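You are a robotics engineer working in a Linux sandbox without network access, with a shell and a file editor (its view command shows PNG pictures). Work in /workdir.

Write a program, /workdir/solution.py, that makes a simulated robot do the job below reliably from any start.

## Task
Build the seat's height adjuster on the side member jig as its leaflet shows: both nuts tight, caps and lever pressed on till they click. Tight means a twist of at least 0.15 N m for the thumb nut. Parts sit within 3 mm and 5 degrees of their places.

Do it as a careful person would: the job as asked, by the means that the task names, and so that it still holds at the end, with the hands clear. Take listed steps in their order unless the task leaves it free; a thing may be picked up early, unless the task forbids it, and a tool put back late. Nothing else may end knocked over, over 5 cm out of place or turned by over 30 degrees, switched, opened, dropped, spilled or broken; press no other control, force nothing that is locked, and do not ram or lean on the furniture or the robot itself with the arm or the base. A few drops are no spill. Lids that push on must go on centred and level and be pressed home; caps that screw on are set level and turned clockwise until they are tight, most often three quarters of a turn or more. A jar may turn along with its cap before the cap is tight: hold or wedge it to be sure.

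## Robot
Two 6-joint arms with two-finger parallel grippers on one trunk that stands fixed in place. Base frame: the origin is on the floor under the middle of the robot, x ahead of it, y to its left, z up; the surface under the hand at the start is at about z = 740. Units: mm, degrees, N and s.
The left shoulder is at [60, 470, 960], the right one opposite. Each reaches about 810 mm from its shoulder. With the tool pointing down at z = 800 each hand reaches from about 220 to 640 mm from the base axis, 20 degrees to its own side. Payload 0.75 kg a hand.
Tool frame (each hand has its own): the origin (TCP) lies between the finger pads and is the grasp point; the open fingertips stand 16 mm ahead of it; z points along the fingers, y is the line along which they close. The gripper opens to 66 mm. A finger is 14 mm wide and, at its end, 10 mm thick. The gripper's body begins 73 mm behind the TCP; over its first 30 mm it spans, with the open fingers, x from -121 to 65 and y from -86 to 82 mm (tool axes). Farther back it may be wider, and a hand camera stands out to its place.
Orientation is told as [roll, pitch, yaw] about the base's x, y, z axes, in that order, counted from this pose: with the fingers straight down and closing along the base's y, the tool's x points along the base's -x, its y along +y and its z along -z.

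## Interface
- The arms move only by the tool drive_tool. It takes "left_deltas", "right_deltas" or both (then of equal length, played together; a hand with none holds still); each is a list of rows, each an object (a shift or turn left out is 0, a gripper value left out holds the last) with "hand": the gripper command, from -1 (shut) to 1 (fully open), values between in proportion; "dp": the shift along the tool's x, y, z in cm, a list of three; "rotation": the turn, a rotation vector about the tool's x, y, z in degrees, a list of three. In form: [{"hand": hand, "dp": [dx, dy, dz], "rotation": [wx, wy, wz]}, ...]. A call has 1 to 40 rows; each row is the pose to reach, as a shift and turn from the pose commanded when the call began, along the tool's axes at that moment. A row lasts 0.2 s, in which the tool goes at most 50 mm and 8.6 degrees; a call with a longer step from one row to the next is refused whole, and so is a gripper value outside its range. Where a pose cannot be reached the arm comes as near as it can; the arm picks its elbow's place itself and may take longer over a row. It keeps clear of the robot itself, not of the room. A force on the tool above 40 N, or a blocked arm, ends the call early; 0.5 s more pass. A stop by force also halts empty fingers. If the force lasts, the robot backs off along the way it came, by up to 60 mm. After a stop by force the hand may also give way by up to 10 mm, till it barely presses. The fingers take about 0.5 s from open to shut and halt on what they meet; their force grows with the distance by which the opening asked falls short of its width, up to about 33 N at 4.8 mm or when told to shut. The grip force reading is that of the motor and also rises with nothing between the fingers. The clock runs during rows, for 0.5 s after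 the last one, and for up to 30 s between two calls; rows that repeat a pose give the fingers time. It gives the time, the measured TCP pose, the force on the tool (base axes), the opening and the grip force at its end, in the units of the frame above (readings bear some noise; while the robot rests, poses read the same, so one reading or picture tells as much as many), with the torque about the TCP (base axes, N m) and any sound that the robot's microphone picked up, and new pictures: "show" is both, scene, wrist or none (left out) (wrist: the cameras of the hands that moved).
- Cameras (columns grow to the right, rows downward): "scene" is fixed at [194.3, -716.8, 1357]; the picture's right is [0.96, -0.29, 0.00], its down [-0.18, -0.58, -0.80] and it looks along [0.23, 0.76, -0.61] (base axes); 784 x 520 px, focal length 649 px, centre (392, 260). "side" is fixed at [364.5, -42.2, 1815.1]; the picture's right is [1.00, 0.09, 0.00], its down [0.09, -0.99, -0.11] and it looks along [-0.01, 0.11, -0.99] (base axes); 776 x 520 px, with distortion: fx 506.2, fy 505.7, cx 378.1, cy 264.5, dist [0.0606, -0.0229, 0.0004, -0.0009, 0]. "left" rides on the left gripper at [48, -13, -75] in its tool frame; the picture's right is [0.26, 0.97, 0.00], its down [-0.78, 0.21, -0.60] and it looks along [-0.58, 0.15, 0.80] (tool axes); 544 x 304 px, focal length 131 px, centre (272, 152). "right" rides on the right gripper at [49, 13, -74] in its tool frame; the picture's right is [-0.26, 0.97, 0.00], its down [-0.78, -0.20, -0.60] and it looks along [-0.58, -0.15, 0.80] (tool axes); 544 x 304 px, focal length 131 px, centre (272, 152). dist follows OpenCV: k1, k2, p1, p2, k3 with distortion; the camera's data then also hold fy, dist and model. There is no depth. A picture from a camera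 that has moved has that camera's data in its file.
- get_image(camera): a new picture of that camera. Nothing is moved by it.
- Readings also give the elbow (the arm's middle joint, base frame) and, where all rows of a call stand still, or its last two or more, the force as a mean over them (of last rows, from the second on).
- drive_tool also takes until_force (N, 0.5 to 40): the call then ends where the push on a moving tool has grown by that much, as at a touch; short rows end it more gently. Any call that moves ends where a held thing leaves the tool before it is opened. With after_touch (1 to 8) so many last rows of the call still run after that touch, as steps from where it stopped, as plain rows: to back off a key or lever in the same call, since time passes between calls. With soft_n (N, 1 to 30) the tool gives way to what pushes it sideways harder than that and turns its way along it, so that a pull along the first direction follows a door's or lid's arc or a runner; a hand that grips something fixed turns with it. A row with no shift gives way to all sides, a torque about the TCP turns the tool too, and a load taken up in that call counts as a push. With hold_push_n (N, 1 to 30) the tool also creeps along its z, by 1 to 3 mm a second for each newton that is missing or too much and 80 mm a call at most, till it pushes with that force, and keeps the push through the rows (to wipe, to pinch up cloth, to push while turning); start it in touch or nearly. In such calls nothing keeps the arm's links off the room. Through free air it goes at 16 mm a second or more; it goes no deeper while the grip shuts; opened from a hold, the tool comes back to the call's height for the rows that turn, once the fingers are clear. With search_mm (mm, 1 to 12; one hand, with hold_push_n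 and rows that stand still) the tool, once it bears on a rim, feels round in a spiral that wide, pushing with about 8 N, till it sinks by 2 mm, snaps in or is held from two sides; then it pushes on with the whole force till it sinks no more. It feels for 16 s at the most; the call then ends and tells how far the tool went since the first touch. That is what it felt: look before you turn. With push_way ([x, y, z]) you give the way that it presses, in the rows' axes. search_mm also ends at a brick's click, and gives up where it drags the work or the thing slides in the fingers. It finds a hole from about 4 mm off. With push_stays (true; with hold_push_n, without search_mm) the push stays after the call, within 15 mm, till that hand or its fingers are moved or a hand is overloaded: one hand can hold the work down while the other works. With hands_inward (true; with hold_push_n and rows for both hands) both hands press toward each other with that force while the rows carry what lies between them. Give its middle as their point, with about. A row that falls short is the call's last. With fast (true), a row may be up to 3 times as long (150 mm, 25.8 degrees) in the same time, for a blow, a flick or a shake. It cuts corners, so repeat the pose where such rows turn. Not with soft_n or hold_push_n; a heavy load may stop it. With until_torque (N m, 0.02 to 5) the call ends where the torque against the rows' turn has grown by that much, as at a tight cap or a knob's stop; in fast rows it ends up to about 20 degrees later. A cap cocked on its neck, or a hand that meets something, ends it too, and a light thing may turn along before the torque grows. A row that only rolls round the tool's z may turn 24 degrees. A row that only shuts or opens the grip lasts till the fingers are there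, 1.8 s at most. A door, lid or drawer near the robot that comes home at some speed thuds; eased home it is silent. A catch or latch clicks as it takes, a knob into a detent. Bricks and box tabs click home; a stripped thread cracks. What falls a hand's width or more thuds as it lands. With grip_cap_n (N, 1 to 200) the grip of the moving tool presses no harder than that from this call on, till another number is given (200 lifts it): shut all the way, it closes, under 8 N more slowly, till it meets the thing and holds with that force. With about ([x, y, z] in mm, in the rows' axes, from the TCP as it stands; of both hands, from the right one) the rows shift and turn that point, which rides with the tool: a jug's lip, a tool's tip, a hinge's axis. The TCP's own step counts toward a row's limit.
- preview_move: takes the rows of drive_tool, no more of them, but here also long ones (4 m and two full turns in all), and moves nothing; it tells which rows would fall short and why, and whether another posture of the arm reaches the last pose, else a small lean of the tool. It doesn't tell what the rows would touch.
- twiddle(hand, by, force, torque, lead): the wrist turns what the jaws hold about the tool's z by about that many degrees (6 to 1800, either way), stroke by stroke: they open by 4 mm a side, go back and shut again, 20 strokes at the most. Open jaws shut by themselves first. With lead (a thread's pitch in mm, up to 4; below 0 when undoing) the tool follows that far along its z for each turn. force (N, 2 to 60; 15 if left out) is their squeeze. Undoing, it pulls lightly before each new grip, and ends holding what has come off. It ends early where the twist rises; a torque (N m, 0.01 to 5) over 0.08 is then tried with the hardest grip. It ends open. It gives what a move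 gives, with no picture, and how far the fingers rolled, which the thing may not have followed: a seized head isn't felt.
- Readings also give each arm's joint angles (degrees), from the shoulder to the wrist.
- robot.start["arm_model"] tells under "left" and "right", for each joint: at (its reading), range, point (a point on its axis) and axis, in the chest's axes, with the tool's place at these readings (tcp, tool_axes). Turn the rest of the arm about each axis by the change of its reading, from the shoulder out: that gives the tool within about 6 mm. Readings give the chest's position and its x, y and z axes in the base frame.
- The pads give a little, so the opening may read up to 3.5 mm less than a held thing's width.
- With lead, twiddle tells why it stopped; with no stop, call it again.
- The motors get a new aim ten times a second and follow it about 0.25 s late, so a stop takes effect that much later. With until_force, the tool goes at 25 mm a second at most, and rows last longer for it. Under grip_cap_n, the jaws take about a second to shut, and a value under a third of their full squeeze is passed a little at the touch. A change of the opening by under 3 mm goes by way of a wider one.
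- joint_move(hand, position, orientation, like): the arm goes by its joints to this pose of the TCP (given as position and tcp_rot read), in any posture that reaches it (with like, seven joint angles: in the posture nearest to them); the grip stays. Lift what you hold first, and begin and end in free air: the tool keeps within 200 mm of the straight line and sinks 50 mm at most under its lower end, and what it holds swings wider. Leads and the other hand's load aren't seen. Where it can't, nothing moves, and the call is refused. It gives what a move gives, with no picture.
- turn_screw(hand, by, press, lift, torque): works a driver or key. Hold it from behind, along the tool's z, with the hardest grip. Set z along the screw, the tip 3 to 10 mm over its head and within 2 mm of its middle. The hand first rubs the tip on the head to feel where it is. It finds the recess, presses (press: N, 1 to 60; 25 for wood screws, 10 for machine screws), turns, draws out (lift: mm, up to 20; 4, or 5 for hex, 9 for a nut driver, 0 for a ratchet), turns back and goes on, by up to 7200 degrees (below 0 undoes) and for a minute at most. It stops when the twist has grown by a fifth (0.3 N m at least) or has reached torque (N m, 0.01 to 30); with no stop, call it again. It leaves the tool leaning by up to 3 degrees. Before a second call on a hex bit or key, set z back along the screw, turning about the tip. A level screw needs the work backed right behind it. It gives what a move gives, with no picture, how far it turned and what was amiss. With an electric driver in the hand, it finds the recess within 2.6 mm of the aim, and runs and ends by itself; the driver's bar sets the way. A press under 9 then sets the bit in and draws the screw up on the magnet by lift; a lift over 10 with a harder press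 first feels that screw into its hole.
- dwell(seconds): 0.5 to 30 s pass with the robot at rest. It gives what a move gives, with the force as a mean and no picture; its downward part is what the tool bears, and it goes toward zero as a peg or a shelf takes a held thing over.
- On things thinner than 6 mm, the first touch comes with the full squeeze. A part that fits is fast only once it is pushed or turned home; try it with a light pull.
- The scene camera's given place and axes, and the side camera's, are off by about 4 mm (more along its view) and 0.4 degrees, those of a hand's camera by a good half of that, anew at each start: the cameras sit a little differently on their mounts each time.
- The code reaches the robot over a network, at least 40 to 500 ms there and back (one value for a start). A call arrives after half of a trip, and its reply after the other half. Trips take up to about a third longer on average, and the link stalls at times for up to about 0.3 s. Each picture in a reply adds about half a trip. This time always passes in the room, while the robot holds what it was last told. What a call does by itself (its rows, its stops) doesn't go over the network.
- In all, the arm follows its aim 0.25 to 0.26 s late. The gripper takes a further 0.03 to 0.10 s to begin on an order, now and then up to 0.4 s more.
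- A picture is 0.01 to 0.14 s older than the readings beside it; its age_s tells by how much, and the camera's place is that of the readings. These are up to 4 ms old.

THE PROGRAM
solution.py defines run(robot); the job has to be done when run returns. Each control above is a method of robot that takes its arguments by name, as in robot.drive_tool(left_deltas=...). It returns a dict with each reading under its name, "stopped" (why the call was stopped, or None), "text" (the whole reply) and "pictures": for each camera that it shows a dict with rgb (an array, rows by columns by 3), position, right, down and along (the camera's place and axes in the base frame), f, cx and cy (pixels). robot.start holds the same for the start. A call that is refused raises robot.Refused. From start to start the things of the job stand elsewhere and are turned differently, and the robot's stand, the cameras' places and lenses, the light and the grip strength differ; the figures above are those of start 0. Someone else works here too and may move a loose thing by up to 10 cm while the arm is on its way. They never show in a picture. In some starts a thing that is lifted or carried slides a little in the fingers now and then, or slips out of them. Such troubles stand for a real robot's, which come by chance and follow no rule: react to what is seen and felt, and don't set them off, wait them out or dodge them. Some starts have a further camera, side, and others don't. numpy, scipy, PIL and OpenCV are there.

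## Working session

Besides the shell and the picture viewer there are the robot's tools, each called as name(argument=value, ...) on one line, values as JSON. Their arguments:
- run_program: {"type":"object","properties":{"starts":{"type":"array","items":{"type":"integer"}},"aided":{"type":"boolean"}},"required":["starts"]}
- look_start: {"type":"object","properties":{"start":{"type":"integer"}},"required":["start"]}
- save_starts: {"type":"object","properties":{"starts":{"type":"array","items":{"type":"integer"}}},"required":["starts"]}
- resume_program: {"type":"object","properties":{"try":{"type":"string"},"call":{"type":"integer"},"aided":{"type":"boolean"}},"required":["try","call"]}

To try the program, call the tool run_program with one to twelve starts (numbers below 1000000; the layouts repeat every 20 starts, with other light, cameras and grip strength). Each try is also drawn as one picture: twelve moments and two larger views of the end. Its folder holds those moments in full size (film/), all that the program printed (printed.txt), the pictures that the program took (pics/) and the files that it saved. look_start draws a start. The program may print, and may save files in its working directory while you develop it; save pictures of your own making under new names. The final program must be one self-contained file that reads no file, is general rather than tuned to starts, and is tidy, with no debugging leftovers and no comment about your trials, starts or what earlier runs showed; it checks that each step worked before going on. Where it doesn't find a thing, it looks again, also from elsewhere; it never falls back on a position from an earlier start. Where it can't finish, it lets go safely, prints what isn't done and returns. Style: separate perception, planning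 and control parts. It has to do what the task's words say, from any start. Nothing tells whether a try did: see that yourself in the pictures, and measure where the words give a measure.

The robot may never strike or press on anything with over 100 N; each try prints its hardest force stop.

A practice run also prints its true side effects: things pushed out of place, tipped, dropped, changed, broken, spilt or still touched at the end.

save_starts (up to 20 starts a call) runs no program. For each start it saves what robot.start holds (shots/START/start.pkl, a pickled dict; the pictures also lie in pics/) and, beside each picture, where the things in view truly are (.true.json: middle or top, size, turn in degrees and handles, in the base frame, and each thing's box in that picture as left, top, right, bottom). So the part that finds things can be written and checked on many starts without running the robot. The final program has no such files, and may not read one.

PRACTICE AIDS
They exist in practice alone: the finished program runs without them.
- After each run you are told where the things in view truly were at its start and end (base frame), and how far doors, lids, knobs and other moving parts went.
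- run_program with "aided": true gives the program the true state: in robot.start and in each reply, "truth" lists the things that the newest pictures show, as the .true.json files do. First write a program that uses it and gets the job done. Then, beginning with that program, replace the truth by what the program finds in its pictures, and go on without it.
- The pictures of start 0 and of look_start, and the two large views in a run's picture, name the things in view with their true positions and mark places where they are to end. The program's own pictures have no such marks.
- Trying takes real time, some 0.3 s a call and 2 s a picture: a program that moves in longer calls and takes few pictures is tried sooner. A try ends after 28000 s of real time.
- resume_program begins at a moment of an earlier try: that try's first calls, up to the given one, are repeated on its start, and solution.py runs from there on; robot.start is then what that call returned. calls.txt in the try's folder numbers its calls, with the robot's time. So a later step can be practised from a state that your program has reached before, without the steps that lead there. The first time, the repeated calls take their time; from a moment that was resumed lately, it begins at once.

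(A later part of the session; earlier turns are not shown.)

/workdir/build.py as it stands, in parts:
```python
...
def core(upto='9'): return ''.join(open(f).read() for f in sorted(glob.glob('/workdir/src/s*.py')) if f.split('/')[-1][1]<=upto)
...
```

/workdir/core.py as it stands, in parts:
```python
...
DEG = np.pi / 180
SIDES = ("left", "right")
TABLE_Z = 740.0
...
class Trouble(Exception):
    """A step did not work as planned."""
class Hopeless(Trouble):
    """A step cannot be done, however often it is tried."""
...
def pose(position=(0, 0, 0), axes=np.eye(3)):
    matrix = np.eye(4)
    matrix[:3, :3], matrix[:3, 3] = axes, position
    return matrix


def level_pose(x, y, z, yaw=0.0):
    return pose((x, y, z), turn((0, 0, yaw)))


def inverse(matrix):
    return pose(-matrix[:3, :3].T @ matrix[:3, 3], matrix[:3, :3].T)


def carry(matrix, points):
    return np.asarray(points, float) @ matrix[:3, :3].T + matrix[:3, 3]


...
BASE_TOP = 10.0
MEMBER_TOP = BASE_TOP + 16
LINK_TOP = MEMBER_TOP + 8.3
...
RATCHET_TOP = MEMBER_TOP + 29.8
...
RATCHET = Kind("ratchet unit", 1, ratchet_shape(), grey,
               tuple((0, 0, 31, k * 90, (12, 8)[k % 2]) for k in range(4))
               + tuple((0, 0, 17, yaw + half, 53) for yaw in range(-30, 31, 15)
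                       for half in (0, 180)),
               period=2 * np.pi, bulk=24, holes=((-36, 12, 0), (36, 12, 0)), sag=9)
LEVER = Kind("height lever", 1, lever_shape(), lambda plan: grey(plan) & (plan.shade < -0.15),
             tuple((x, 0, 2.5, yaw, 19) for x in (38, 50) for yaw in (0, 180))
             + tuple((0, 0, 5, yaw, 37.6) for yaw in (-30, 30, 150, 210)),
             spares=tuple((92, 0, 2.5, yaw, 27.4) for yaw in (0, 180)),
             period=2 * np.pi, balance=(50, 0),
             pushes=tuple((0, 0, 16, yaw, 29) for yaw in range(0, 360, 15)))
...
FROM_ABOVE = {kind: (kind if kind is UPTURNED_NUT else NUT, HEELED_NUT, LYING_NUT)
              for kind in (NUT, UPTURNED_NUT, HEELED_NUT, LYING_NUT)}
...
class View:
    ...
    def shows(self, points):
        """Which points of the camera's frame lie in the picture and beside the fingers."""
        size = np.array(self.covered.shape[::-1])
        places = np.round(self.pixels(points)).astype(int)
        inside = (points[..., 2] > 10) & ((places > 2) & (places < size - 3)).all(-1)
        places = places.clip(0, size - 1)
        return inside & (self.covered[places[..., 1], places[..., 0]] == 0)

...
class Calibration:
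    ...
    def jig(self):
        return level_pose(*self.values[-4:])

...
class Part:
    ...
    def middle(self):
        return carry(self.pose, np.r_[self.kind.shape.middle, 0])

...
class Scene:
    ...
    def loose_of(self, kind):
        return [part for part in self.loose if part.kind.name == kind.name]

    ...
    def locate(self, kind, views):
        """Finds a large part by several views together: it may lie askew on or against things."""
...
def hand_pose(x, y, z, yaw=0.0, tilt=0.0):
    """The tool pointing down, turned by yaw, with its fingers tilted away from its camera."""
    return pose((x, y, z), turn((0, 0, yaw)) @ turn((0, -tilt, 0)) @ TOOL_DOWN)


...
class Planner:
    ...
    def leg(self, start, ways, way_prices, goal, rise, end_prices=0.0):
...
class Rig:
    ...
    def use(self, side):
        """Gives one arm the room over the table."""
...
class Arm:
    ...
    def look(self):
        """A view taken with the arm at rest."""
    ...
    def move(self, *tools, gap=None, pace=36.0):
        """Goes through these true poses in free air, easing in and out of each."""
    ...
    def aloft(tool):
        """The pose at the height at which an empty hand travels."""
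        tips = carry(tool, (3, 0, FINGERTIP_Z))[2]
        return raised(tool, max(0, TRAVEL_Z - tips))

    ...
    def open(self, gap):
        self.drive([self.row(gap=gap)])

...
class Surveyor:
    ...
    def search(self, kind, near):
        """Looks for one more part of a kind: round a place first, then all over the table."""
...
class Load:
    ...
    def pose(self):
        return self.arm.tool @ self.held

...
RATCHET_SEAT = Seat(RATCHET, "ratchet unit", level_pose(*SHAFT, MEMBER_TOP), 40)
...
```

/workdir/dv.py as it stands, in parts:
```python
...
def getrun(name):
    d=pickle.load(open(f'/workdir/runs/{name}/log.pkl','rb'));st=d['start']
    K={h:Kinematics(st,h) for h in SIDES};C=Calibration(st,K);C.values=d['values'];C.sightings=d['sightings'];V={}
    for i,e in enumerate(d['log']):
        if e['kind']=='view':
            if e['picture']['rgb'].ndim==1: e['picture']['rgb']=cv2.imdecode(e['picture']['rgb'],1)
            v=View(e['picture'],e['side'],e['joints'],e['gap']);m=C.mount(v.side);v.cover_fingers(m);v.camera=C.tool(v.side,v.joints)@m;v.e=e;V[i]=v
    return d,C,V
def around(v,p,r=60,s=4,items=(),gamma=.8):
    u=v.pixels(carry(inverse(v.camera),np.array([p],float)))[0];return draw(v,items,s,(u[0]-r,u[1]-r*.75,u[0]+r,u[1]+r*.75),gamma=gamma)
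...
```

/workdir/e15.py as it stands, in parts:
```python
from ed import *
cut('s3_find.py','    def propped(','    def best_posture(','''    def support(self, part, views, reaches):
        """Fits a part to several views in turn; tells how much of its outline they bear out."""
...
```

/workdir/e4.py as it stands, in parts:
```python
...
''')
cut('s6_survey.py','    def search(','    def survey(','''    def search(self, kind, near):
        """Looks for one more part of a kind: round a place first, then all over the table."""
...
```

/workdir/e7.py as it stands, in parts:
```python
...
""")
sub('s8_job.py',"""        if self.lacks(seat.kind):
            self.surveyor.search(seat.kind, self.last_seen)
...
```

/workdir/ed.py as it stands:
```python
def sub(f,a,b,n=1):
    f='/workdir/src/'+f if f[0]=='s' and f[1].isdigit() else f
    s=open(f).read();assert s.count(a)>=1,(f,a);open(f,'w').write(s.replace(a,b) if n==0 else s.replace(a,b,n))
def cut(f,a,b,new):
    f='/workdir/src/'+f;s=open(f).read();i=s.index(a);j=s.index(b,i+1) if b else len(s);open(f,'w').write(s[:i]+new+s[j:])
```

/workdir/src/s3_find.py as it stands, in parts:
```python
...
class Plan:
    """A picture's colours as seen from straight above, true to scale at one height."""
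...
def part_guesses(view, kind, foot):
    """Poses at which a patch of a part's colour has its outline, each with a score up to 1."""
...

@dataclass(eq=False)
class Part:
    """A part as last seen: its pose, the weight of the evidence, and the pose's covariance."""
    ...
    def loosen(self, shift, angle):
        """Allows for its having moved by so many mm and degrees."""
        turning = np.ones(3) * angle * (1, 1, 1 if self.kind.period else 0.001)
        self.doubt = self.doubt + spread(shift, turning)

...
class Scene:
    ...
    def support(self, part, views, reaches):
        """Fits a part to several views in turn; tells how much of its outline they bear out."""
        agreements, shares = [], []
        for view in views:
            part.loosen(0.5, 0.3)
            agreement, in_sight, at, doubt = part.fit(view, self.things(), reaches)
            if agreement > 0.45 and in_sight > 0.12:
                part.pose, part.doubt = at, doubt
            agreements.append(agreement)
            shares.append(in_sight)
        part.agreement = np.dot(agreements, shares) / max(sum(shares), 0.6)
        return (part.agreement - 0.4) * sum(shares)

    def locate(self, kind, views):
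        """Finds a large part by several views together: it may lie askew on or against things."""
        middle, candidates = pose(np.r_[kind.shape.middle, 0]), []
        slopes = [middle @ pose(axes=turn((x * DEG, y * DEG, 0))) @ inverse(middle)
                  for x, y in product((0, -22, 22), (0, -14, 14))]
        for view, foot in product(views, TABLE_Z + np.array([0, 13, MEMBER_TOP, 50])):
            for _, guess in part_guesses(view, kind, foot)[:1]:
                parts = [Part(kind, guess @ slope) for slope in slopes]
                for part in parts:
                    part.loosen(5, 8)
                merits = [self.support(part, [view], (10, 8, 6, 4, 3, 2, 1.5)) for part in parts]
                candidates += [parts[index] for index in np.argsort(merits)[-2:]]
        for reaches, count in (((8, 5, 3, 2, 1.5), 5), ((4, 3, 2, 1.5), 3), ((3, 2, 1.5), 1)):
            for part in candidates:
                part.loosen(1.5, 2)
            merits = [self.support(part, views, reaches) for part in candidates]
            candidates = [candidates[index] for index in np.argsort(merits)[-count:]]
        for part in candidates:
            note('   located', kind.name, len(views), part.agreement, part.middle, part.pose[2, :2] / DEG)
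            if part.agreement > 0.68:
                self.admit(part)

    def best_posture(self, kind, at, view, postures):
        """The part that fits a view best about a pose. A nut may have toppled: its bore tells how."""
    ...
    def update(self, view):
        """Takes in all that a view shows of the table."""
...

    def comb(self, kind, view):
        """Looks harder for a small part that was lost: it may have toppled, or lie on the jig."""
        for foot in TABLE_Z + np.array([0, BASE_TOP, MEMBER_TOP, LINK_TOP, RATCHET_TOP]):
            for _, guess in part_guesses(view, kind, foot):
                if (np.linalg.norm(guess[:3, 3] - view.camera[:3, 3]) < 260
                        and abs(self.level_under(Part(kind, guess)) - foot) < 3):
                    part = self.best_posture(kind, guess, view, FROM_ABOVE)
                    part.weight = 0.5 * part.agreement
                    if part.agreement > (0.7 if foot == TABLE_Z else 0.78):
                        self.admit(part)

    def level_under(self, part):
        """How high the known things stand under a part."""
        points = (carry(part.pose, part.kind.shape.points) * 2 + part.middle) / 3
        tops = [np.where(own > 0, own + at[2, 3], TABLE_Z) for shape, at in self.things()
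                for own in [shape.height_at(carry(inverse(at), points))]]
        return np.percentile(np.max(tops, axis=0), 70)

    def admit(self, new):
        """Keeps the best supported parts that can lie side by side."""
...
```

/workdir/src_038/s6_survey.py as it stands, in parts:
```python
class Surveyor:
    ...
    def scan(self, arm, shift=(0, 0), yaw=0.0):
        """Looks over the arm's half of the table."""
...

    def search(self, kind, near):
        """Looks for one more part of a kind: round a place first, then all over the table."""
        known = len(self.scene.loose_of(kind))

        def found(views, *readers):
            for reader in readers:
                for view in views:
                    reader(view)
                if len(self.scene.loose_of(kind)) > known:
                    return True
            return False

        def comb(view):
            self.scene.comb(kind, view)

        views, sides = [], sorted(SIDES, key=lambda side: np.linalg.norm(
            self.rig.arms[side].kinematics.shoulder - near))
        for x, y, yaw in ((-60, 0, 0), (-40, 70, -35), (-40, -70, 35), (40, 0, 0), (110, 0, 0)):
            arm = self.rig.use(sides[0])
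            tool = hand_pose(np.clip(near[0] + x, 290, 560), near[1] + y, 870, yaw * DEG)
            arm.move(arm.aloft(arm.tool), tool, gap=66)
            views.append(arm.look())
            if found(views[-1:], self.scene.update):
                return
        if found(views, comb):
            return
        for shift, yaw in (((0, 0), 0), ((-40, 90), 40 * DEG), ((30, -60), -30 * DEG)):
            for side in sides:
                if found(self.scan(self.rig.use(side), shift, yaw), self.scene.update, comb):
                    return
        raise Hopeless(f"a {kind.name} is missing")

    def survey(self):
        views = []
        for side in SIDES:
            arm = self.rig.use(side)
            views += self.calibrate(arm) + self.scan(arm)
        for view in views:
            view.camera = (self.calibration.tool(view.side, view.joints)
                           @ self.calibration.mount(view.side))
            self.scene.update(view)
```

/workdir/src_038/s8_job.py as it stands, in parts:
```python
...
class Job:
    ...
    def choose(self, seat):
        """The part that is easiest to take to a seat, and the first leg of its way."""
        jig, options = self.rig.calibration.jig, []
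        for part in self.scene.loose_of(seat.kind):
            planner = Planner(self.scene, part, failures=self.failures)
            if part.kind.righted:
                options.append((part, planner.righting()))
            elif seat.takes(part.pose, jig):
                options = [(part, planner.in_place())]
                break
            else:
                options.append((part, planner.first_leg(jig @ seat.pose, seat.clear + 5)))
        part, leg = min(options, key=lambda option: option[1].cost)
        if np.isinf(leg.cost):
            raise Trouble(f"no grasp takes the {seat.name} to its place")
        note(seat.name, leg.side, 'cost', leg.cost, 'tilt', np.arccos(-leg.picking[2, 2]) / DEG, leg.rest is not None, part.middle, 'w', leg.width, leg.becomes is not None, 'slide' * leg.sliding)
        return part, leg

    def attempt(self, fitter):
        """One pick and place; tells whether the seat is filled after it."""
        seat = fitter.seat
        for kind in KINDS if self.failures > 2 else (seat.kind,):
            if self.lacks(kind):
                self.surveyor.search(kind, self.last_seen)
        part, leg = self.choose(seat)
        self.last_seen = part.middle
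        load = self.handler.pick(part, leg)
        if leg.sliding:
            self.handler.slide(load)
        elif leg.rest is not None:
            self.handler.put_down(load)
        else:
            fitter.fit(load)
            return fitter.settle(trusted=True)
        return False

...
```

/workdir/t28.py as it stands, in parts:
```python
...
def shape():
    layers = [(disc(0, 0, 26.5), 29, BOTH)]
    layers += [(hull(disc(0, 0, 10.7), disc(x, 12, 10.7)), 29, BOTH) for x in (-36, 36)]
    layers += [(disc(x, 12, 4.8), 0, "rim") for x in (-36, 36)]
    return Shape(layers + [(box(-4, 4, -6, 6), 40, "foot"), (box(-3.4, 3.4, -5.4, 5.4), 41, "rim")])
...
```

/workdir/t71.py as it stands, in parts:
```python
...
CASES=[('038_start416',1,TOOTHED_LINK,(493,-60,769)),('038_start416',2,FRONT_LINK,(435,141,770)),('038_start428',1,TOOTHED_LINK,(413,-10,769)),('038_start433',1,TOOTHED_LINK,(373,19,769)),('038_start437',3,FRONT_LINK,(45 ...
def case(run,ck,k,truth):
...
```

View /workdir/v/a.png

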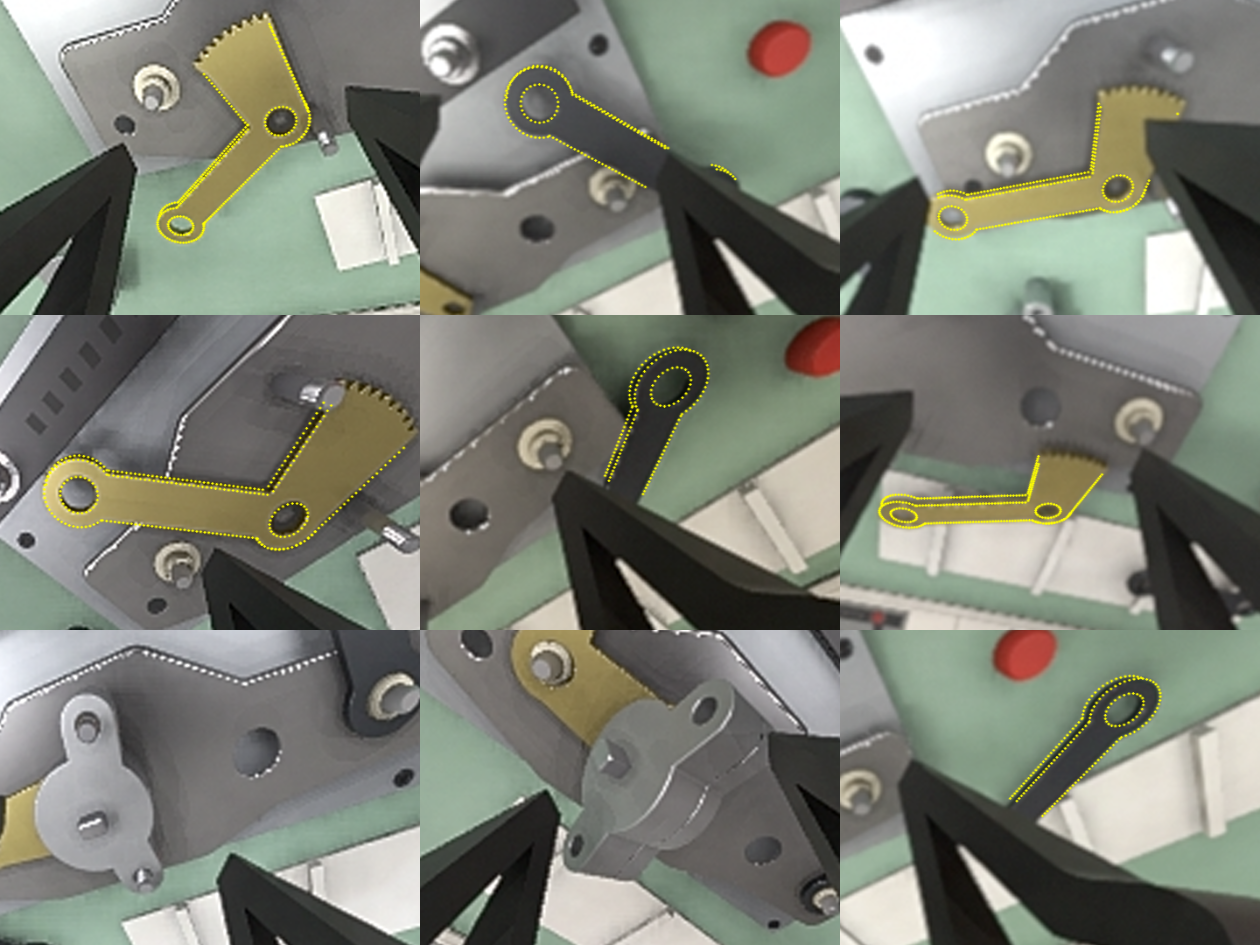

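```bash
cd /workdir && cat > e16.py <<'E'
from ed import *
sub('s3_find.py','''@dataclass(eq=False)
class Part:''','''def outline_guess(view, kind, foot):
    """The level pose at which a part's rim best follows the edges in a view, whatever its colour."""
    shape, (x, y, _) = kind.shape, view.camera[:3, 3]
    rim = np.median(shape.heights[shape.heights > 0])
    plan = Plan(view, foot + rim, (x - 200, x + 200, y - 200, y + 200), 2.0)
    slopes = sum((cv2.Sobel(layer, -1, 1, 0) + 1j * cv2.Sobel(layer, -1, 0, 1)) ** 2
                 for layer in (plan.shade, plan.red, plan.blue))
    edges = slopes / (abs(slopes) + 0.1) * (plan.valid & (plan.slant < 1.8))
    points = (shape.points[:, :2] - shape.middle) @ (1, 1j)
    normals, on_rim = shape.directions[:, :2] @ (1j, -1), shape.points[:, 2] > rim / 2
    half, best = int(shape.radius / plan.cell) + 3, (-np.inf, None)
    for yaw in np.arange(0, kind.period, 6 * DEG):
        stamp = np.zeros((2 * half + 1, 2 * half + 1), complex)
        cells = np.round(points[on_rim] * np.exp(1j * yaw) / plan.cell) + half + half * 1j
        stamp[cells.imag.astype(int), cells.real.astype(int)] = (normals[on_rim] * np.exp(1j * yaw)) ** 2
        score = sum(cv2.filter2D(side(edges).astype(np.float32), -1, side(stamp).astype(np.float32),
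                                 borderType=cv2.BORDER_CONSTANT) for side in (np.real, np.imag))
        if score.max() > best[0]:
            best = score.max(), level_pose(*plan.places.reshape(-1, 2)[score.argmax()], foot, yaw)
    return best[1] @ level_pose(*-shape.middle, 0)


@dataclass(eq=False)
class Part:''')
sub('s3_find.py','''            for _, guess in part_guesses(view, kind, foot)[:1]:
                parts =''','''            by_colour = [guess for _, guess in part_guesses(view, kind, foot)[:1]]
            for guess in by_colour + [outline_guess(view, kind, foot)]:
                parts =''')
E
python3 e16.py; grep -n "DROP\|TROUBLE\|GAVE\| cost " runs/038_start431/notes.txt runs/038_start425/notes.txt | cut -c1-170 | head -60
```

```text
runs/038_start431/notes.txt:26:45 bush on the rear pivot left cost 1.26 tilt 12.0 False [452.17 286.73 740.  ] w 16.0 False 
runs/038_start431/notes.txt:53:73 bush on the front pivot left cost 0.37 tilt 0.0 False [451.86 377.58 739.99] w 16.0 False 
runs/038_start431/notes.txt:78:95 toothed link left cost 8.95 tilt 12.0 True [588.55 160.15 752.15] w 35.5 False slide
runs/038_start431/notes.txt:87:106 toothed link left cost 6.06 tilt 6.0 False [559.92 163.67 752.15] w 22.0 False 
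runs/038_start431/notes.txt:95:115 DROP toothed link 27 29 [-17.89 -98.84  61.95]
runs/038_start431/notes.txt:96:117 TROUBLE dropped on purpose 225.5
runs/038_start431/notes.txt:105:124 front link left cost 0.06 tilt 0.0 False [579.65 339.76 751.75] w 22.0 False 
runs/038_start431/notes.txt:119:141 DROP front link 33 36 [-14.83 102.21  61.85]
runs/038_start431/notes.txt:120:143 TROUBLE dropped on purpose 271.1
runs/038_start431/notes.txt:128:149 ratchet unit right cost 17.33 tilt 44.0 False [617.93 -19.22 739.92] w 53.0 False 
runs/038_start431/notes.txt:139:165 TROUBLE the right arm was stopped: stopped in row 11 (right hand): the force on the tool passed its limit at 40 N (the readings are fr
runs/038_start431/notes.txt:143:172 ratchet unit right cost 14.6 tilt 40.0 False [ 549.6  -179.73  740.  ] w 53.0 False 
runs/038_start431/notes.txt:193:233 lever right cost 12.37 tilt 30.0 True [ 555.   -107.29  739.84] w 19.0 False 
runs/038_start431/notes.txt:202:244 DROP height lever 19 35 [ 83.32 -51.6   66.41]
runs/038_start431/notes.txt:203:246 TROUBLE dropped on purpose 404.8
runs/038_start431/notes.txt:208:257 lever right cost 11.57 tilt 30.0 True [528.56 -45.   740.33] w 19.0 False 
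runs/038_start431/notes.txt:225:280 lever left cost 0.7 tilt 0.0 False [352.62  94.94 766.  ] w 19.0 False 
runs/038_start431/notes.txt:322:391 GAVE UP a height lever is missing
runs/038_start425/notes.txt:26:44 bush on the rear pivot left cost 1.63 tilt 12.0 False [446.3  271.84 740.1 ] w 16.0 False 
runs/038_start425/notes.txt:59:79 bush on the front pivot left cost 0.38 tilt 0.0 False [369.09 394.58 739.96] w 16.0 False 
runs/038_start425/notes.txt:82:99 toothed link left cost 12.51 tilt 12.0 True [530.21  77.49 751.96] w 35.5 False slide
runs/038_start425/notes.txt:92:111 toothed link left cost 9.45 tilt 18.0 True [502.12  86.83 751.96] w 22.0 False 
runs/038_start425/notes.txt:111:136 DROP toothed link 4 16 [151.48  15.2   41.23]
runs/038_start425/notes.txt:112:138 TROUBLE dropped on purpose 258.2
runs/038_start425/notes.txt:114:142 toothed link left cost 9.29 tilt 0.0 False [493.56  79.73 751.98] w 22.0 False 
runs/038_start425/notes.txt:153:178 front link left cost 0.09 tilt 0.0 False [547.48 257.75 751.87] w 22.0 False 
runs/038_start425/notes.txt:163:189 DROP front link 26 36 [ 23.46 119.95  58.72]
runs/038_start425/notes.txt:164:191 TROUBLE dropped on purpose 347.6
runs/038_start425/notes.txt:172:199 front link left cost 0.7 tilt 0.0 False [402.77 245.8  739.71] w 22.0 False 
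runs/038_start425/notes.txt:202:222 ratchet unit right cost 4.55 tilt 18.0 False [ 538.74 -107.23  740.52] w 53.0 False 
runs/038_start425/notes.txt:205:225 TROUBLE the ratchet unit is not where it was 403.2
runs/038_start425/notes.txt:206:227 ratchet unit right cost 4.5 tilt 18.0 False [ 529.82 -111.31  739.44] w 53.0 False 
runs/038_start425/notes.txt:214:236 DROP ratchet unit 25 29 [ 32.75 -25.35  82.2 ]
runs/038_start425/notes.txt:215:238 TROUBLE dropped on purpose 425.9
runs/038_start425/notes.txt:301:312 GAVE UP a ratchet unit is missing
```

```bash
cd /workdir && sed -n 225,285p runs/038_start431/notes.txt | cut -c1-190
```

```text
280 lever left cost 0.7 tilt 0.0 False [352.62  94.94 766.  ] w 19.0 False 
282    drift 0.76
283   track 282 height lever True 0.55 0.63 [-1.81 -1.24  1.07] [-0.16 -0.17  0.25] z 27.07 gap 66.0
283    slope height lever 0.55 0.61 [351.28 151.14 769.47] [-1.37  1.31]
284    drift 0.57
285   track 284 height lever True 0.55 0.72 [ 0.36 -0.16  0.74] [0.01 0.3  0.07] z 27.82 gap 34.2
287    approach 0 [-0.99  2.27 -1.3 ] 2.48
289    approach 1 [ 0.48 -1.15  0.36] 1.24
290    drift 1.07
291    drift 1.07
292    drift 1.06
293    drift 1.04
295   track 294 height lever True 0.49 0.48 [ 0.42 -0.3   0.56] [1.11 0.58 0.99] z 28.37 gap 18.5
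295 route [351. 102.  62.] [369. 111.  80.] [398. 123.  82.] [448. 142.  85.]
297    drift 1.07
298    drift 1.1
299    drift 1.0
300    drift 0.97
301   track 300 height lever True 0.49 0.47 [0.12 0.32 0.12] [ 0.58  0.07 -0.36] z 73.57 gap 18.4
301    jig 268 0.94 [-0.12  0.62 -0.05]
301 miss [ 1.26  0.49 17.66  0.62 -0.08 -0.28] held [49.26  0.08 17.97]
303    approach 0 [0.05 0.15 0.35] 0.16
303 entry [-0.05 -0.15 12.85]
304 in [-0.33 -0.35  6.28] [ 2.8 -2.9  2.3]
306 down [ 1.06 -0.61  1.26] [ 3.5 -0.7 13.9] False
307 push 10 [ 1.47 47.74  1.8 ] [ 0.1  0.6 12.4] False
308 push 15 [ 1.8  47.4   1.49] [ 0.2  1.5 15.9] False
311    drift 1.01
312    drift 0.69
313 SEATED lever False 0.54 [-1.16  0.07  1.15] 3.6 531.0
316    approach 0 [-0.8   0.37 -0.71] 0.88
318 push 12 [ 2.19 -0.78 16.72] [-1.3  1.3 17.2] False
319 push 18 [ 2.54 -1.02 16.6 ] [ 0.2  0.7 23.2] False
320 push 24 [ 3.25 -1.27 16.7 ] [-2.7  3.1 26.1] False
321 push 27 [ 3.73 -1.52 16.57] [-3.6  4.  29.1] False
324    drift 0.51
325    jig 509 0.91 [-0.33  0.02  0.03]
325 SEATED lever True 0.51 [ 1.86 -0.72  2.72] 2.76 549.2
326    drift 0.9
327    jig 313 0.88 [-0.18  0.13 -0.13]
327 SEATED lever True 0.51 [ 0.41 -0.92  2.85] 7.09 551.5
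328    drift 0.37
330    drift 0.73
332    drift 0.56
334    drift 0.3
336    drift 0.38
337    slope height lever 0.0 0.62 [352.87 138.69 744.38] [16.06  9.77]
337    slope height lever 0.27 0.38 [350.64  30.88 776.24] [-2.57  2.35]
337    slope height lever 0.0 0.42 [350.89  33.13 780.11] [-4.32  2.35]
337    slope height lever 0.0 0.46 [348.9   86.92 820.67] [-10.87  18.3 ]
337    slope height lever 0.0 0.63 [476.07  -3.24 739.23] [ 14.04 -24.55]
337    slope height lever 0.42 0.48 [471.54 108.63 763.6 ] [3.65 5.63]
337    slope height lever 0.0 0.42 [471.3   -0.97 771.13] [  5.36 -13.66]
337    slope height lever 0.0 0.5 [465.3   16.54 795.91] [-15.66 -17.72]
338    drift 0.52
340    drift 0.44
342    drift 0.21
344    drift 0.36
345    slope height lever 0.0 0.58 [340.9  262.1  799.12] [-0.72 11.83]
345    slope height lever 0.0 0.65 [467.91 211.58 749.82] [-12.4    1.98]
345    slope height lever 0.0 0.85 [463.79 236.43 738.5 ] [10.96  8.34]
```

```bash
cd /workdir && sed -n 203,226p runs/038_start431/notes.txt | cut -c1-170; cat t56.py; python3 t56.py 038_start431 259 261 282 284 294 300 324 326
```

```text
246 TROUBLE dropped on purpose 404.8
250    drift 0.31
252    drift 0.49
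254    drift 0.3
256    drift 0.33
257 lever right cost 11.57 tilt 30.0 True [528.56 -45.   740.33] w 19.0 False 
259    drift 0.73
260   track 259 height lever True 0.63 0.46 [ 1.31 -3.31  0.46] [0.24 0.12 1.89] z 0.77 gap 65.9
260    slope height lever 0.63 0.62 [564.89  -6.01 741.  ] [-0.76  0.58]
261    drift 0.44
262   track 261 height lever True 0.52 0.63 [0.77 0.33 1.36] [ 0.07 -0.43 -0.36] z 2.14 gap 34.0
264    approach 0 [1.43 1.44 3.53] 2.03
266    approach 1 [-1.85 -1.54 -2.55] 2.41
268    approach 2 [1.16 1.63 2.3 ] 2.0
270    approach 3 [0.28 0.62 1.11] 0.68
271    drift 0.34
272   track 271 height lever True 0.5 0.41 [-0.22  0.7   0.21] [-1.93 -0.53 -0.94] z 2.35 gap 18.9
272 route [540. -32.  29.] [517. -10.  42.] [464.  36.  83.] [368. 105.  93.] [356. 113. 100.] [353. 115. 100.]
273    drift 1.1
274    drift 1.07
275    drift 0.94
276   track 275 height lever True 0.56 0.41 [-0.23  0.05  0.76] [-0.41  0.11 -0.24] z 34.58 gap 18.9
280 lever left cost 0.7 tilt 0.0 False [352.62  94.94 766.  ] w 19.0 False 
282    drift 0.76
from dv import *
d,C,V=getrun(sys.argv[1]);ims=[]
for i in map(int,sys.argv[2:]):
    v=V[i];u=v.pixels(carry(inverse(C.mount(v.side)),np.array([[0,0,20.]])))[0];r=26
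    its=[((KINDS+(LYING_NUT,UPTURNED_NUT,HEELED_NUT))[k].shape,at) for k,at in v.e.get('parts',[])][-1:]
    a=np.vstack([draw(v,x,7,(int(u[0])-r,int(u[1])-r,int(u[0])+r,int(u[1])+r-6),gamma=1).copy() for x in((),its)]);cv2.putText(a,str(i),(5,20),0,.7,(0,255,0),2);ims.append(a)
cv2.imwrite('v/a.png',np.hstack(ims))
```

View /workdir/v/a.png

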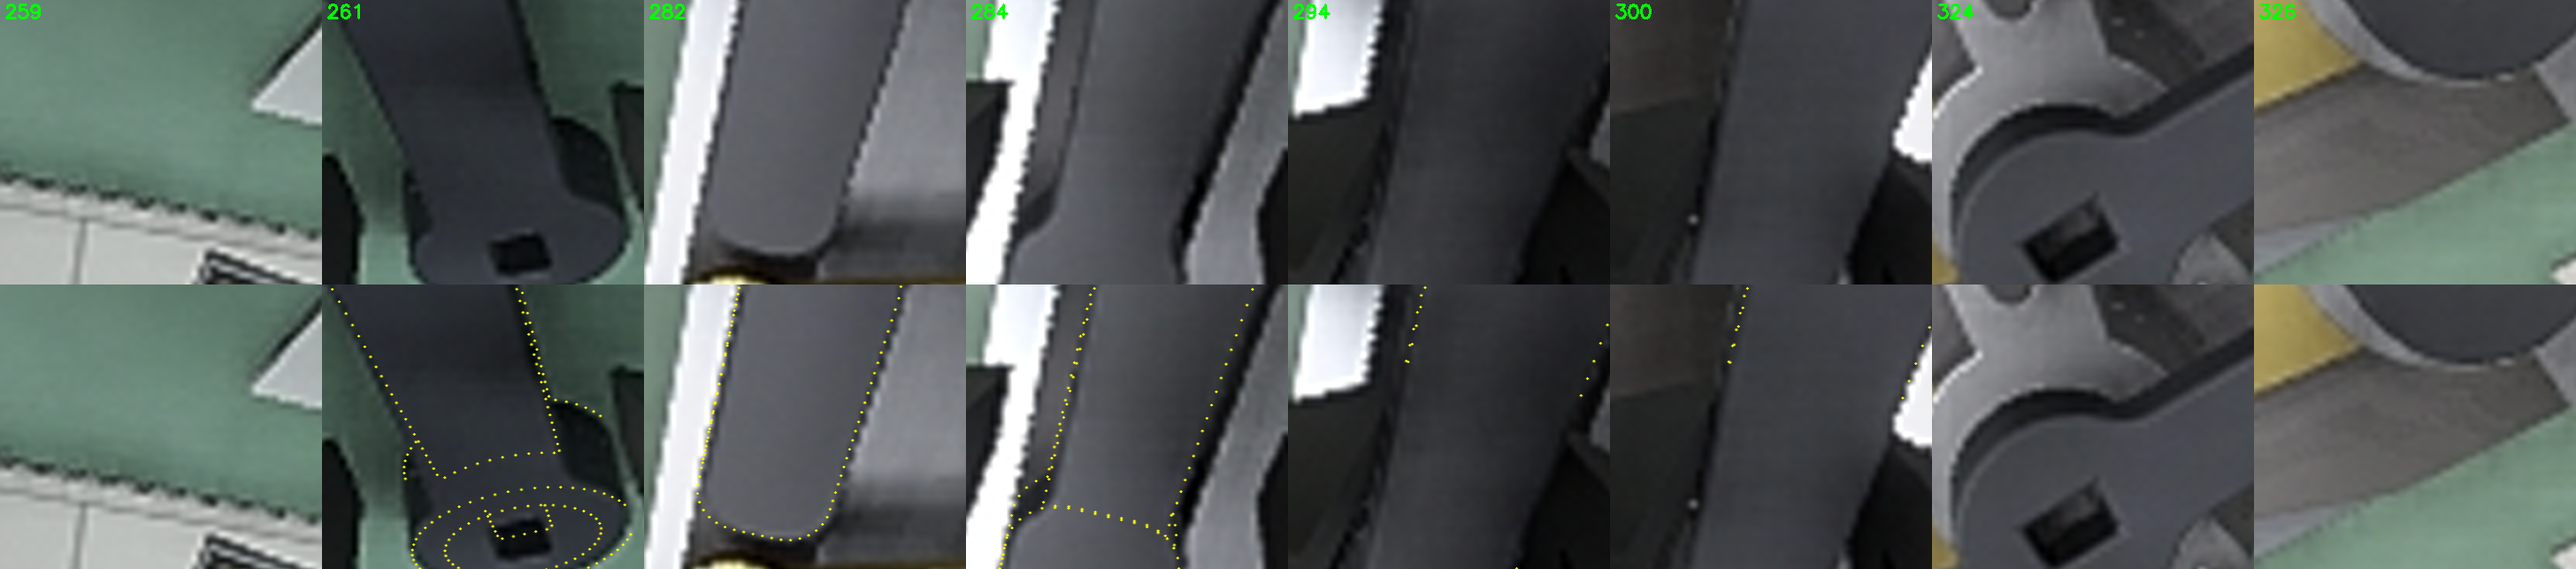

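```bash
cd /workdir && cat > t72.py <<'E'
from t71 import *
for run,ck,k,truth in CASES:
    S,C,V,vs=case(run,ck,k,truth);t=time.time()
    out=[]
    for i in vs:
        g=[outline_guess(V[i],k,f) for f in TABLE_Z+np.array([0,13,26,50])]
        out.append([int(np.linalg.norm(Part(k,x).middle[:2]-truth[:2])) for x in g])
    print(run,k.name,out,round(time.time()-t,1))
S,C,V,vs=case(*CASES[7]);core.note=print;k=RATCHET;S.locate(k,[V[i] for i in vs]);ims=[]
for i in vs:
    v=V[i];it=[(k.shape,inverse(v.camera)@p.pose) for p in S.loose_of(k)];ims.append(cv2.resize(around(v,CASES[7][3],80,3,it),(420,315)))
cv2.imwrite('v/a.png',np.hstack(ims))
E
python3 t72.py
```

```text
038_start416 toothed link [[8, 2, 5, 17], [9, 2, 4, 20], [14, 3, 7, 180], [196, 194, 192, 28]] 13.1
038_start416 front link [[194, 199, 8, 72], [18, 7, 5, 118], [25, 11, 4, 22], [151, 17, 22, 41]] 5.9
038_start428 toothed link [[21, 14, 10, 14], [24, 15, 8, 9], [20, 12, 9, 11], [10, 10, 9, 50]] 12.2
038_start433 toothed link [[16, 6, 4, 19], [18, 9, 0, 16], [15, 7, 2, 17], [21, 8, 1, 4]] 11.2
038_start437 front link [[38, 37, 38, 162], [8, 5, 178, 194]] 3.0
038_start423 toothed link [[45, 45, 41, 150], [53, 45, 36, 114], [46, 45, 41, 47], [51, 44, 38, 137]] 12.7
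038_start431 height lever [[86, 78, 76, 118], [139, 138, 137, 136], [201, 191, 82, 68], [217, 113, 112, 124]] 12.5
038_start425 ratchet unit [[4, 92, 61, 89], [5, 33, 43, 87], [90, 98, 102, 116], [162, 36, 27, 102]] 9.5
037_start416 front link [[3, 17, 31, 151], [2, 16, 30, 238], [3, 13, 24, 46]] 4.7
   located ratchet unit 4 0.6161616161616161 [505.39 274.98 742.59] [14.34 21.02]
```

View /workdir/v/a.png

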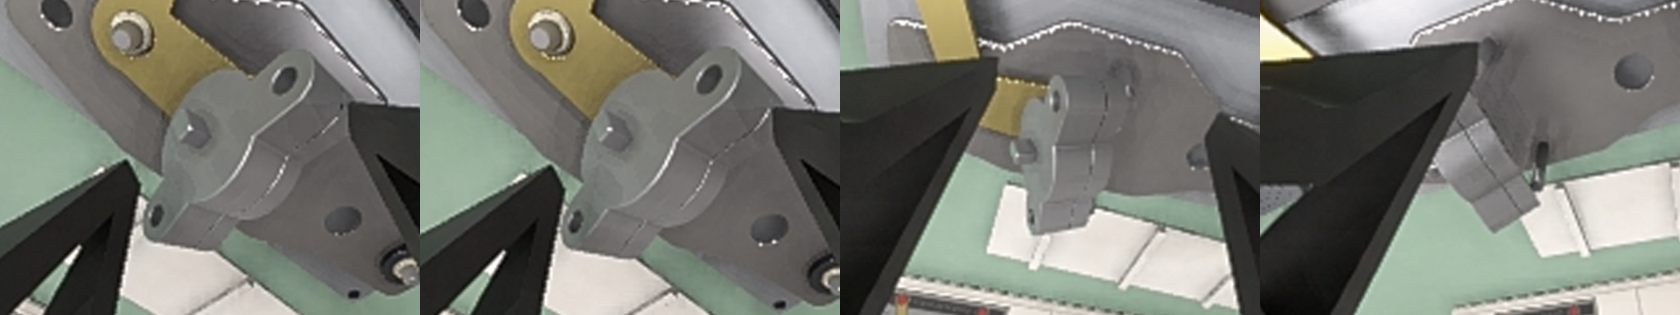

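```bash
cd /workdir && grep -n " cost " runs/03[4-7]*/notes.txt | grep "lever\|ratchet" | grep "766\.\|765\.\|767\." | cut -c1-150 | head; cat > t73.py <<'E'
from t58 import *
import core,time,glob,re
core.note=lambda *a:None
n=0
for f in sorted(glob.glob('runs/03[5-7]*/notes.txt')):
    run=f.split('/')[1];N=open(f).read().split('\n')
    for l in N:
        if ' cost ' in l and (' lever ' in l or ' ratchet' in l):
            m=np.array(re.search(r'\[(.*?)\]',l).group(1).split(),float);k=LEVER if 'lever' in l else RATCHET
            if m[2]>760:
                d,C,V=getrun(run);i0=int(l.split()[0]);i=[j for j in V if j>i0][0];v=V[i]
                col=[[int(np.linalg.norm(Part(k,g).middle[:2]-m[:2])) for _,g in part_guesses(v,k,TABLE_Z+h)[:1]] for h in(13,26)]
                print(run,k.name,m,'colour',col,'outline',[int(np.linalg.norm(Part(k,outline_guess(v,k,TABLE_Z+h)).middle[:2]-m[:2])) for h in(13,26)])
    # ratchet on its seat
    i0=[int(l.split()[0]) for l in N if 'SEATED ratchet' in l]
    if i0 and n<10:
        n+=1;d,C,V=getrun(run);m=Part(RATCHET,C.jig@RATCHET_SEAT.pose).middle;k=RATCHET
        vs=[j for j in V if j>=i0[0]-2 and V[j].shows(carry(inverse(V[j].camera),m[None]))[0] and np.linalg.norm(V[j].camera[:2,3]-m[:2])<150][:1]
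        for j in vs:
            v=V[j];col=[[int(np.linalg.norm(Part(k,g).middle[:2]-m[:2])) for _,g in part_guesses(v,k,TABLE_Z+h)[:1]] for h in(13,26)]
            print(run,'seated',j,'colour',col,'outline',[int(np.linalg.norm(Part(k,outline_guess(v,k,TABLE_Z+h)).middle[:2]-m[:2])) for h in(13,26)])
E
python3 t73.py
```

```text
runs/034_start400/notes.txt:472:596 lever left cost 0.75 tilt 0.0 False [299.79  46.56 766.  ] w 19.0 False
runs/034_start401/notes.txt:425:557 lever left cost 0.35 tilt 0.0 False [354.67  99.75 766.  ] w 19.0 False
runs/034_start411/notes.txt:437:565 lever left cost 0.7 tilt 0.0 False [351.17  95.15 766.  ] w 19.0 False
runs/034_start413/notes.txt:422:547 lever left cost 0.73 tilt 0.0 False [304.51  48.24 766.  ] w 19.0 False
runs/037_start421/notes.txt:400:518 lever left cost 1.89 tilt 3.0 False [354.33  97.11 766.  ] w 19.0 False 
runs/037_start421/notes.txt:405:524 lever left cost 2.52 tilt 12.0 False [355.96  98.16 765.91] w 19.0 False 
runs/037_start426/notes.txt:491:624 lever left cost 1.22 tilt 8.0 False [306.16  45.9  766.  ] w 19.0 False 
runs/037_start427/notes.txt:471:570 lever left cost 1.1 tilt 8.0 False [352.16  96.28 766.  ] w 19.0 False 
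runs/037_start427/notes.txt:476:575 lever left cost 1.86 tilt 0.0 False [355.62  94.09 767.41] w 19.0 False 
runs/037_start434/notes.txt:281:315 ratchet unit left cost 4.14 tilt 18.0 False [419.03  41.81 766.  ] w 53.0 False 
037_start412 seated 327 colour [[110], [96]] outline [5, 1]
037_start418 seated 368 colour [[114], [115]] outline [7, 2]
037_start421 height lever [354.33  97.11 766.  ] colour [[15], [9]] outline [7, 4]
037_start421 height lever [355.96  98.16 765.91] colour [[23], [7]] outline [9, 3]
037_start421 seated 294 colour [[121], [124]] outline [51, 1]
037_start424 seated 524 colour [[237], [213]] outline [138, 1]
037_start426 height lever [306.16  45.9  766.  ] colour [[17], [15]] outline [1, 1]
037_start426 seated 413 colour [[85], [116]] outline [11, 1]
037_start427 height lever [352.16  96.28 766.  ] colour [[], [10]] outline [8, 3]
037_start427 height lever [355.62  94.09 767.41] colour [[19], [10]] outline [7, 3]
037_start427 seated 297 colour [[141], [118]] outline [140, 69]
037_start430 seated 312 colour [[93], [81]] outline [7, 1]
037_start434 ratchet unit [419.03  41.81 766.  ] colour [[146], [129]] outline [39, 1]
037_start434 ratchet unit [463.89  42.88 766.  ] colour [[102], [90]] outline [11, 1]
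037_start434 seated 466 colour [[95], [7]] outline [9, 0]
037_start435 seated 333 colour [[107], [88]] outline [11, 1]
037_start439 seated 332 colour [[94], [85]] outline [9, 0]
```

```bash
cd /workdir && cat > e17.py <<'E'
from ed import *
sub('s3_find.py','''        middle, candidates = pose(np.r_[kind.shape.middle, 0]), []
''','''        middle, candidates = pose(np.r_[kind.shape.middle, 0]), self.loose_of(kind)
        self.loose = [part for part in self.loose if part not in candidates]
''')
sub('s3_find.py','''            if part.agreement > 0.68:
                self.admit(part)
''','''            if part.agreement > 0.68:
                part.weight = 1.0
                self.admit(part)
''')
cut('s3_find.py','    def comb(','    def level_under(','''    def comb(self, kind, views):
        """Looks harder for a small part: it may have toppled, or lie on the jig."""
        levels = TABLE_Z + np.array([0, BASE_TOP, MEMBER_TOP, LINK_TOP, RATCHET_TOP])
        for view, foot in product(views, levels):
            for _, guess in part_guesses(view, kind, foot):
                if (np.linalg.norm(guess[:3, 3] - view.camera[:3, 3]) < 260
                        and abs(self.level_under(Part(kind, guess)) - foot) < 3):
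                    part = self.best_posture(kind, guess, view, FROM_ABOVE)
                    part.weight = 0.5 * part.agreement
                    if part.agreement > (0.7 if foot == TABLE_Z else 0.78):
                        self.admit(part)

''')
cut('s6_survey.py','    def search(','    def survey(','''    def search(self, kind, near):
        """Looks for one more part of a kind: round a place first, then all over the table."""
        scene, views = self.scene, []
        known, look_harder = len(scene.loose_of(kind)), scene.locate if kind.large else scene.comb
        sides = sorted(SIDES, key=lambda side: np.linalg.norm(
            self.rig.arms[side].kinematics.shoulder - near))

        def found():
            return len(scene.loose_of(kind)) > known

        for x, y, yaw in ((-60, 0, 0), (-40, 70, -35), (-40, -70, 35), (40, 0, 0), (110, 0, 0)):
            arm = self.rig.use(sides[0])
            tool = hand_pose(np.clip(near[0] + x, 290, 560), near[1] + y, 870, yaw * DEG)
            arm.move(arm.aloft(arm.tool), tool, gap=66)
            views.append(arm.look())
            scene.update(views[-1])
            if found() and not kind.large:
                return
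        look_harder(kind, views)
        for (x, y, yaw), side in product(((0, 0, 0), (-40, 90, 40), (30, -60, -30)), sides):
            if not found():
                views = self.scan(self.rig.use(side), (x, y), yaw * DEG)
                for view in views:
                    scene.update(view)
            if not found():
                look_harder(kind, views)
        if not found():
            raise Hopeless(f"a {kind.name} is missing")

''')
sub('s8_job.py','''        if np.isinf(leg.cost):
            raise Trouble(f"no grasp takes''','''        self.last_seen = part.middle
        if np.isinf(leg.cost):
            self.scene.loose.remove(part)       # it is looked for afresh
            raise Trouble(f"no grasp takes''')
sub('s8_job.py','''        part, leg = self.choose(seat)
        self.last_seen = part.middle
''','''        part, leg = self.choose(seat)
''')
E
python3 e17.py; python3 build.py dev.py x17.py; python3 -c "import solution"; python3 t71.py 2>&1 | grep -v cost
```

```text
Still running in the background as job /tmp/bash_jobs.1000/800a2cac4caa (pid 5837).
```

```bash
cd /workdir; cat /tmp/bash_jobs.1000/800a2cac4caa/stdout /tmp/bash_jobs.1000/800a2cac4caa/stderr; cat /tmp/bash_jobs.1000/800a2cac4caa/rc; ps aux | grep python | head; grep -n "def locate" -A 28 src/s3_find.py
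```

```text
   located toothed link 4 0.9414893617021278 [487.87 -58.75 765.37] [0.44 1.97]
038_start416 toothed link (493, -60, 769) [113, 115, 163, 165] t 79.3
   located front link 4 0.8629385964912281 [431.01 140.63 766.03] [ 4.3  -8.72]
038_start416 front link (435, 141, 770) [155, 157, 159, 161] t 65.1
   located toothed link 4 0.8455598455598456 [419.9  -16.92 764.79] [0.37 2.54]
038_start428 toothed link (413, -10, 769) [103, 105, 107, 109] t 76.0
   located toothed link 4 0.9476696647587899 [372.69  21.53 766.07] [-0.42 -1.74]
038_start433 toothed link (373, 19, 769) [115, 117, 119, 123] t 74.2
   located front link 2 0.8692098092643052 [459.82  -9.44 748.03] [-0.91 -1.75]
038_start437 front link (457, -6, 753) [208, 211] t 22.2
   located toothed link 4 0.8683333333333333 [519.88   4.75 758.65] [  0.41 -15.39]
038_start423 toothed link (500, 44, 754) [151, 153, 165, 167] t 85.3
   located height lever 4 0.6897746967071057 [526.53 -43.15 744.26] [-0.78 -0.04]
038_start431 height lever (452, 145, 795) [252, 254, 256, 282] t 75.8
   located ratchet unit 4 0.6161616161616161 [505.39 274.98 742.59] [14.34 21.02]
038_start425 ratchet unit (402, 26, 800) [241, 244, 247, 249] t 70.1
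   located front link 3 0.7168758716875873 [518.25 221.72 741.83] [-1.92 -4.51]
037_start416 front link (521, 222, 747) [213, 215, 217] t 48.1
0
agent     5979  0.0  0.0   4320  2696 ?        S    21:55   0:00 grep python
238:    def locate(self, kind, views):
239-        """Finds a large part by several views together: it may lie askew on or against things."""
240-        middle, candidates = pose(np.r_[kind.shape.middle, 0]), self.loose_of(kind)
241-        self.loose = [part for part in self.loose if part not in candidates]
242-        slopes = [middle @ pose(axes=turn((x * DEG, y * DEG, 0))) @ inverse(middle)
243-                  for x, y in product((0, -22, 22), (0, -14, 14))]
244-        for view, foot in product(views, TABLE_Z + np.array([0, 13, MEMBER_TOP, 50])):
245-            by_colour = [guess for _, guess in part_guesses(view, kind, foot)[:1]]
246-            for guess in by_colour + [outline_guess(view, kind, foot)]:
247-                parts = [Part(kind, guess @ slope) for slope in slopes]
248-                for part in parts:
249-                    part.loosen(5, 8)
250-                merits = [self.support(part, [view], (10, 8, 6, 4, 3, 2, 1.5)) for part in parts]
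251-                candidates += [parts[index] for index in np.argsort(merits)[-2:]]
252-        for reaches, count in (((8, 5, 3, 2, 1.5), 5), ((4, 3, 2, 1.5), 3), ((3, 2, 1.5), 1)):
253-            for part in candidates:
254-                part.loosen(1.5, 2)
255-            merits = [self.support(part, views, reaches) for part in candidates]
256-            candidates = [candidates[index] for index in np.argsort(merits)[-count:]]
257-        for part in candidates:
258-            note('   located', kind.name, len(views), part.agreement, part.middle, part.pose[2, :2] / DEG)
259-            if part.agreement > 0.68:
260-                part.weight = 1.0
261-                self.admit(part)
262-
263-    def best_posture(self, kind, at, view, postures):
264-        """The part that fits a view best about a pose. A nut may have toppled: its bore tells how."""
265-        doubt = (3, 3, 0.4), (0.1, 0.1, 10)
266-        if kind not in postures:
```

```bash
cd /workdir && cat > e18.py <<'E'
from ed import *
cut('s3_find.py','''            by_colour = [guess''','''        for reaches, count in''','''            guess = outline_guess(view, kind, foot)
            parts = [Part(kind, guess @ slope) for slope in slopes]
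            for part in parts:
                part.loosen(5, 8)
            merits = [self.support(part, [view], (10, 7, 4, 2, 1.5)) for part in parts]
            candidates += [parts[index] for index in np.argsort(merits)[-2:]]
''')
E
python3 e18.py; timeout 500 python3 t71.py 2>&1 | grep -v cost
```

```text
   located toothed link 4 0.941427050053248 [487.88 -58.75 765.37] [0.45 1.95]
038_start416 toothed link (493, -60, 769) [113, 115, 163, 165] t 43.1
   located front link 4 0.8640350877192983 [431.02 140.64 766.03] [ 4.3  -8.69]
038_start416 front link (435, 141, 770) [155, 157, 159, 161] t 33.2
   located toothed link 4 0.8481624758220503 [419.9  -16.93 764.79] [0.36 2.55]
038_start428 toothed link (413, -10, 769) [103, 105, 107, 109] t 36.2
   located toothed link 4 0.9476696647587899 [372.69  21.53 766.07] [-0.42 -1.74]
038_start433 toothed link (373, 19, 769) [115, 117, 119, 123] t 39.0
   located front link 2 0.824858757062147 [462.81  -7.43 744.43] [ -4.27 -26.75]
038_start437 front link (457, -6, 753) [208, 211] t 13.5
   located toothed link 4 0.8683333333333333 [519.89   4.75 758.64] [  0.41 -15.39]
038_start423 toothed link (500, 44, 754) [151, 153, 165, 167] t 43.4
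   located height lever 4 0.6897746967071057 [526.56 -43.15 744.23] [-0.75 -0.07]
038_start431 height lever (452, 145, 795) [252, 254, 256, 282] t 39.5
   located ratchet unit 4 0.6035242290748899 [399.42 180.8  733.96] [20.36 30.73]
038_start425 ratchet unit (402, 26, 800) [241, 244, 247, 249] t 32.3
   located front link 3 0.6327272727272727 [532.65 235.7  721.81] [  5.22 -41.18]
037_start416 front link (521, 222, 747) [213, 215, 217] t 23.7
```

```bash
cd /workdir && cat > e19.py <<'E'
from ed import *
cut('s3_find.py','''            guess = outline_guess(view, kind, foot)''','''        for reaches, count in''','''            by_colour = [guess for _, guess in part_guesses(view, kind, foot)[:1]]
            for guess in by_colour + [outline_guess(view, kind, foot)]:
                parts = [Part(kind, guess @ slope) for slope in slopes]
                for part in parts:
                    part.loosen(5, 8)
                merits = [self.support(part, [view], (10, 8, 6, 4, 3, 2, 1.5)) for part in parts]
                candidates += [parts[index] for index in np.argsort(merits)[-2:]]
''')
sub('s3_find.py','''        part.agreement = np.dot(agreements, shares) / max(sum(shares), 0.6)
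''','''        sunk = carry(part.pose, part.kind.shape.points)[:, 2].min() < TABLE_Z - 8
        part.agreement = 0.0 if sunk else np.dot(agreements, shares) / max(sum(shares), 0.6)
''')
E
python3 e19.py; python3 build.py dev.py x9.py; python3 -c "import solution"; cp -r src src_039
```

```text
(no output)
```

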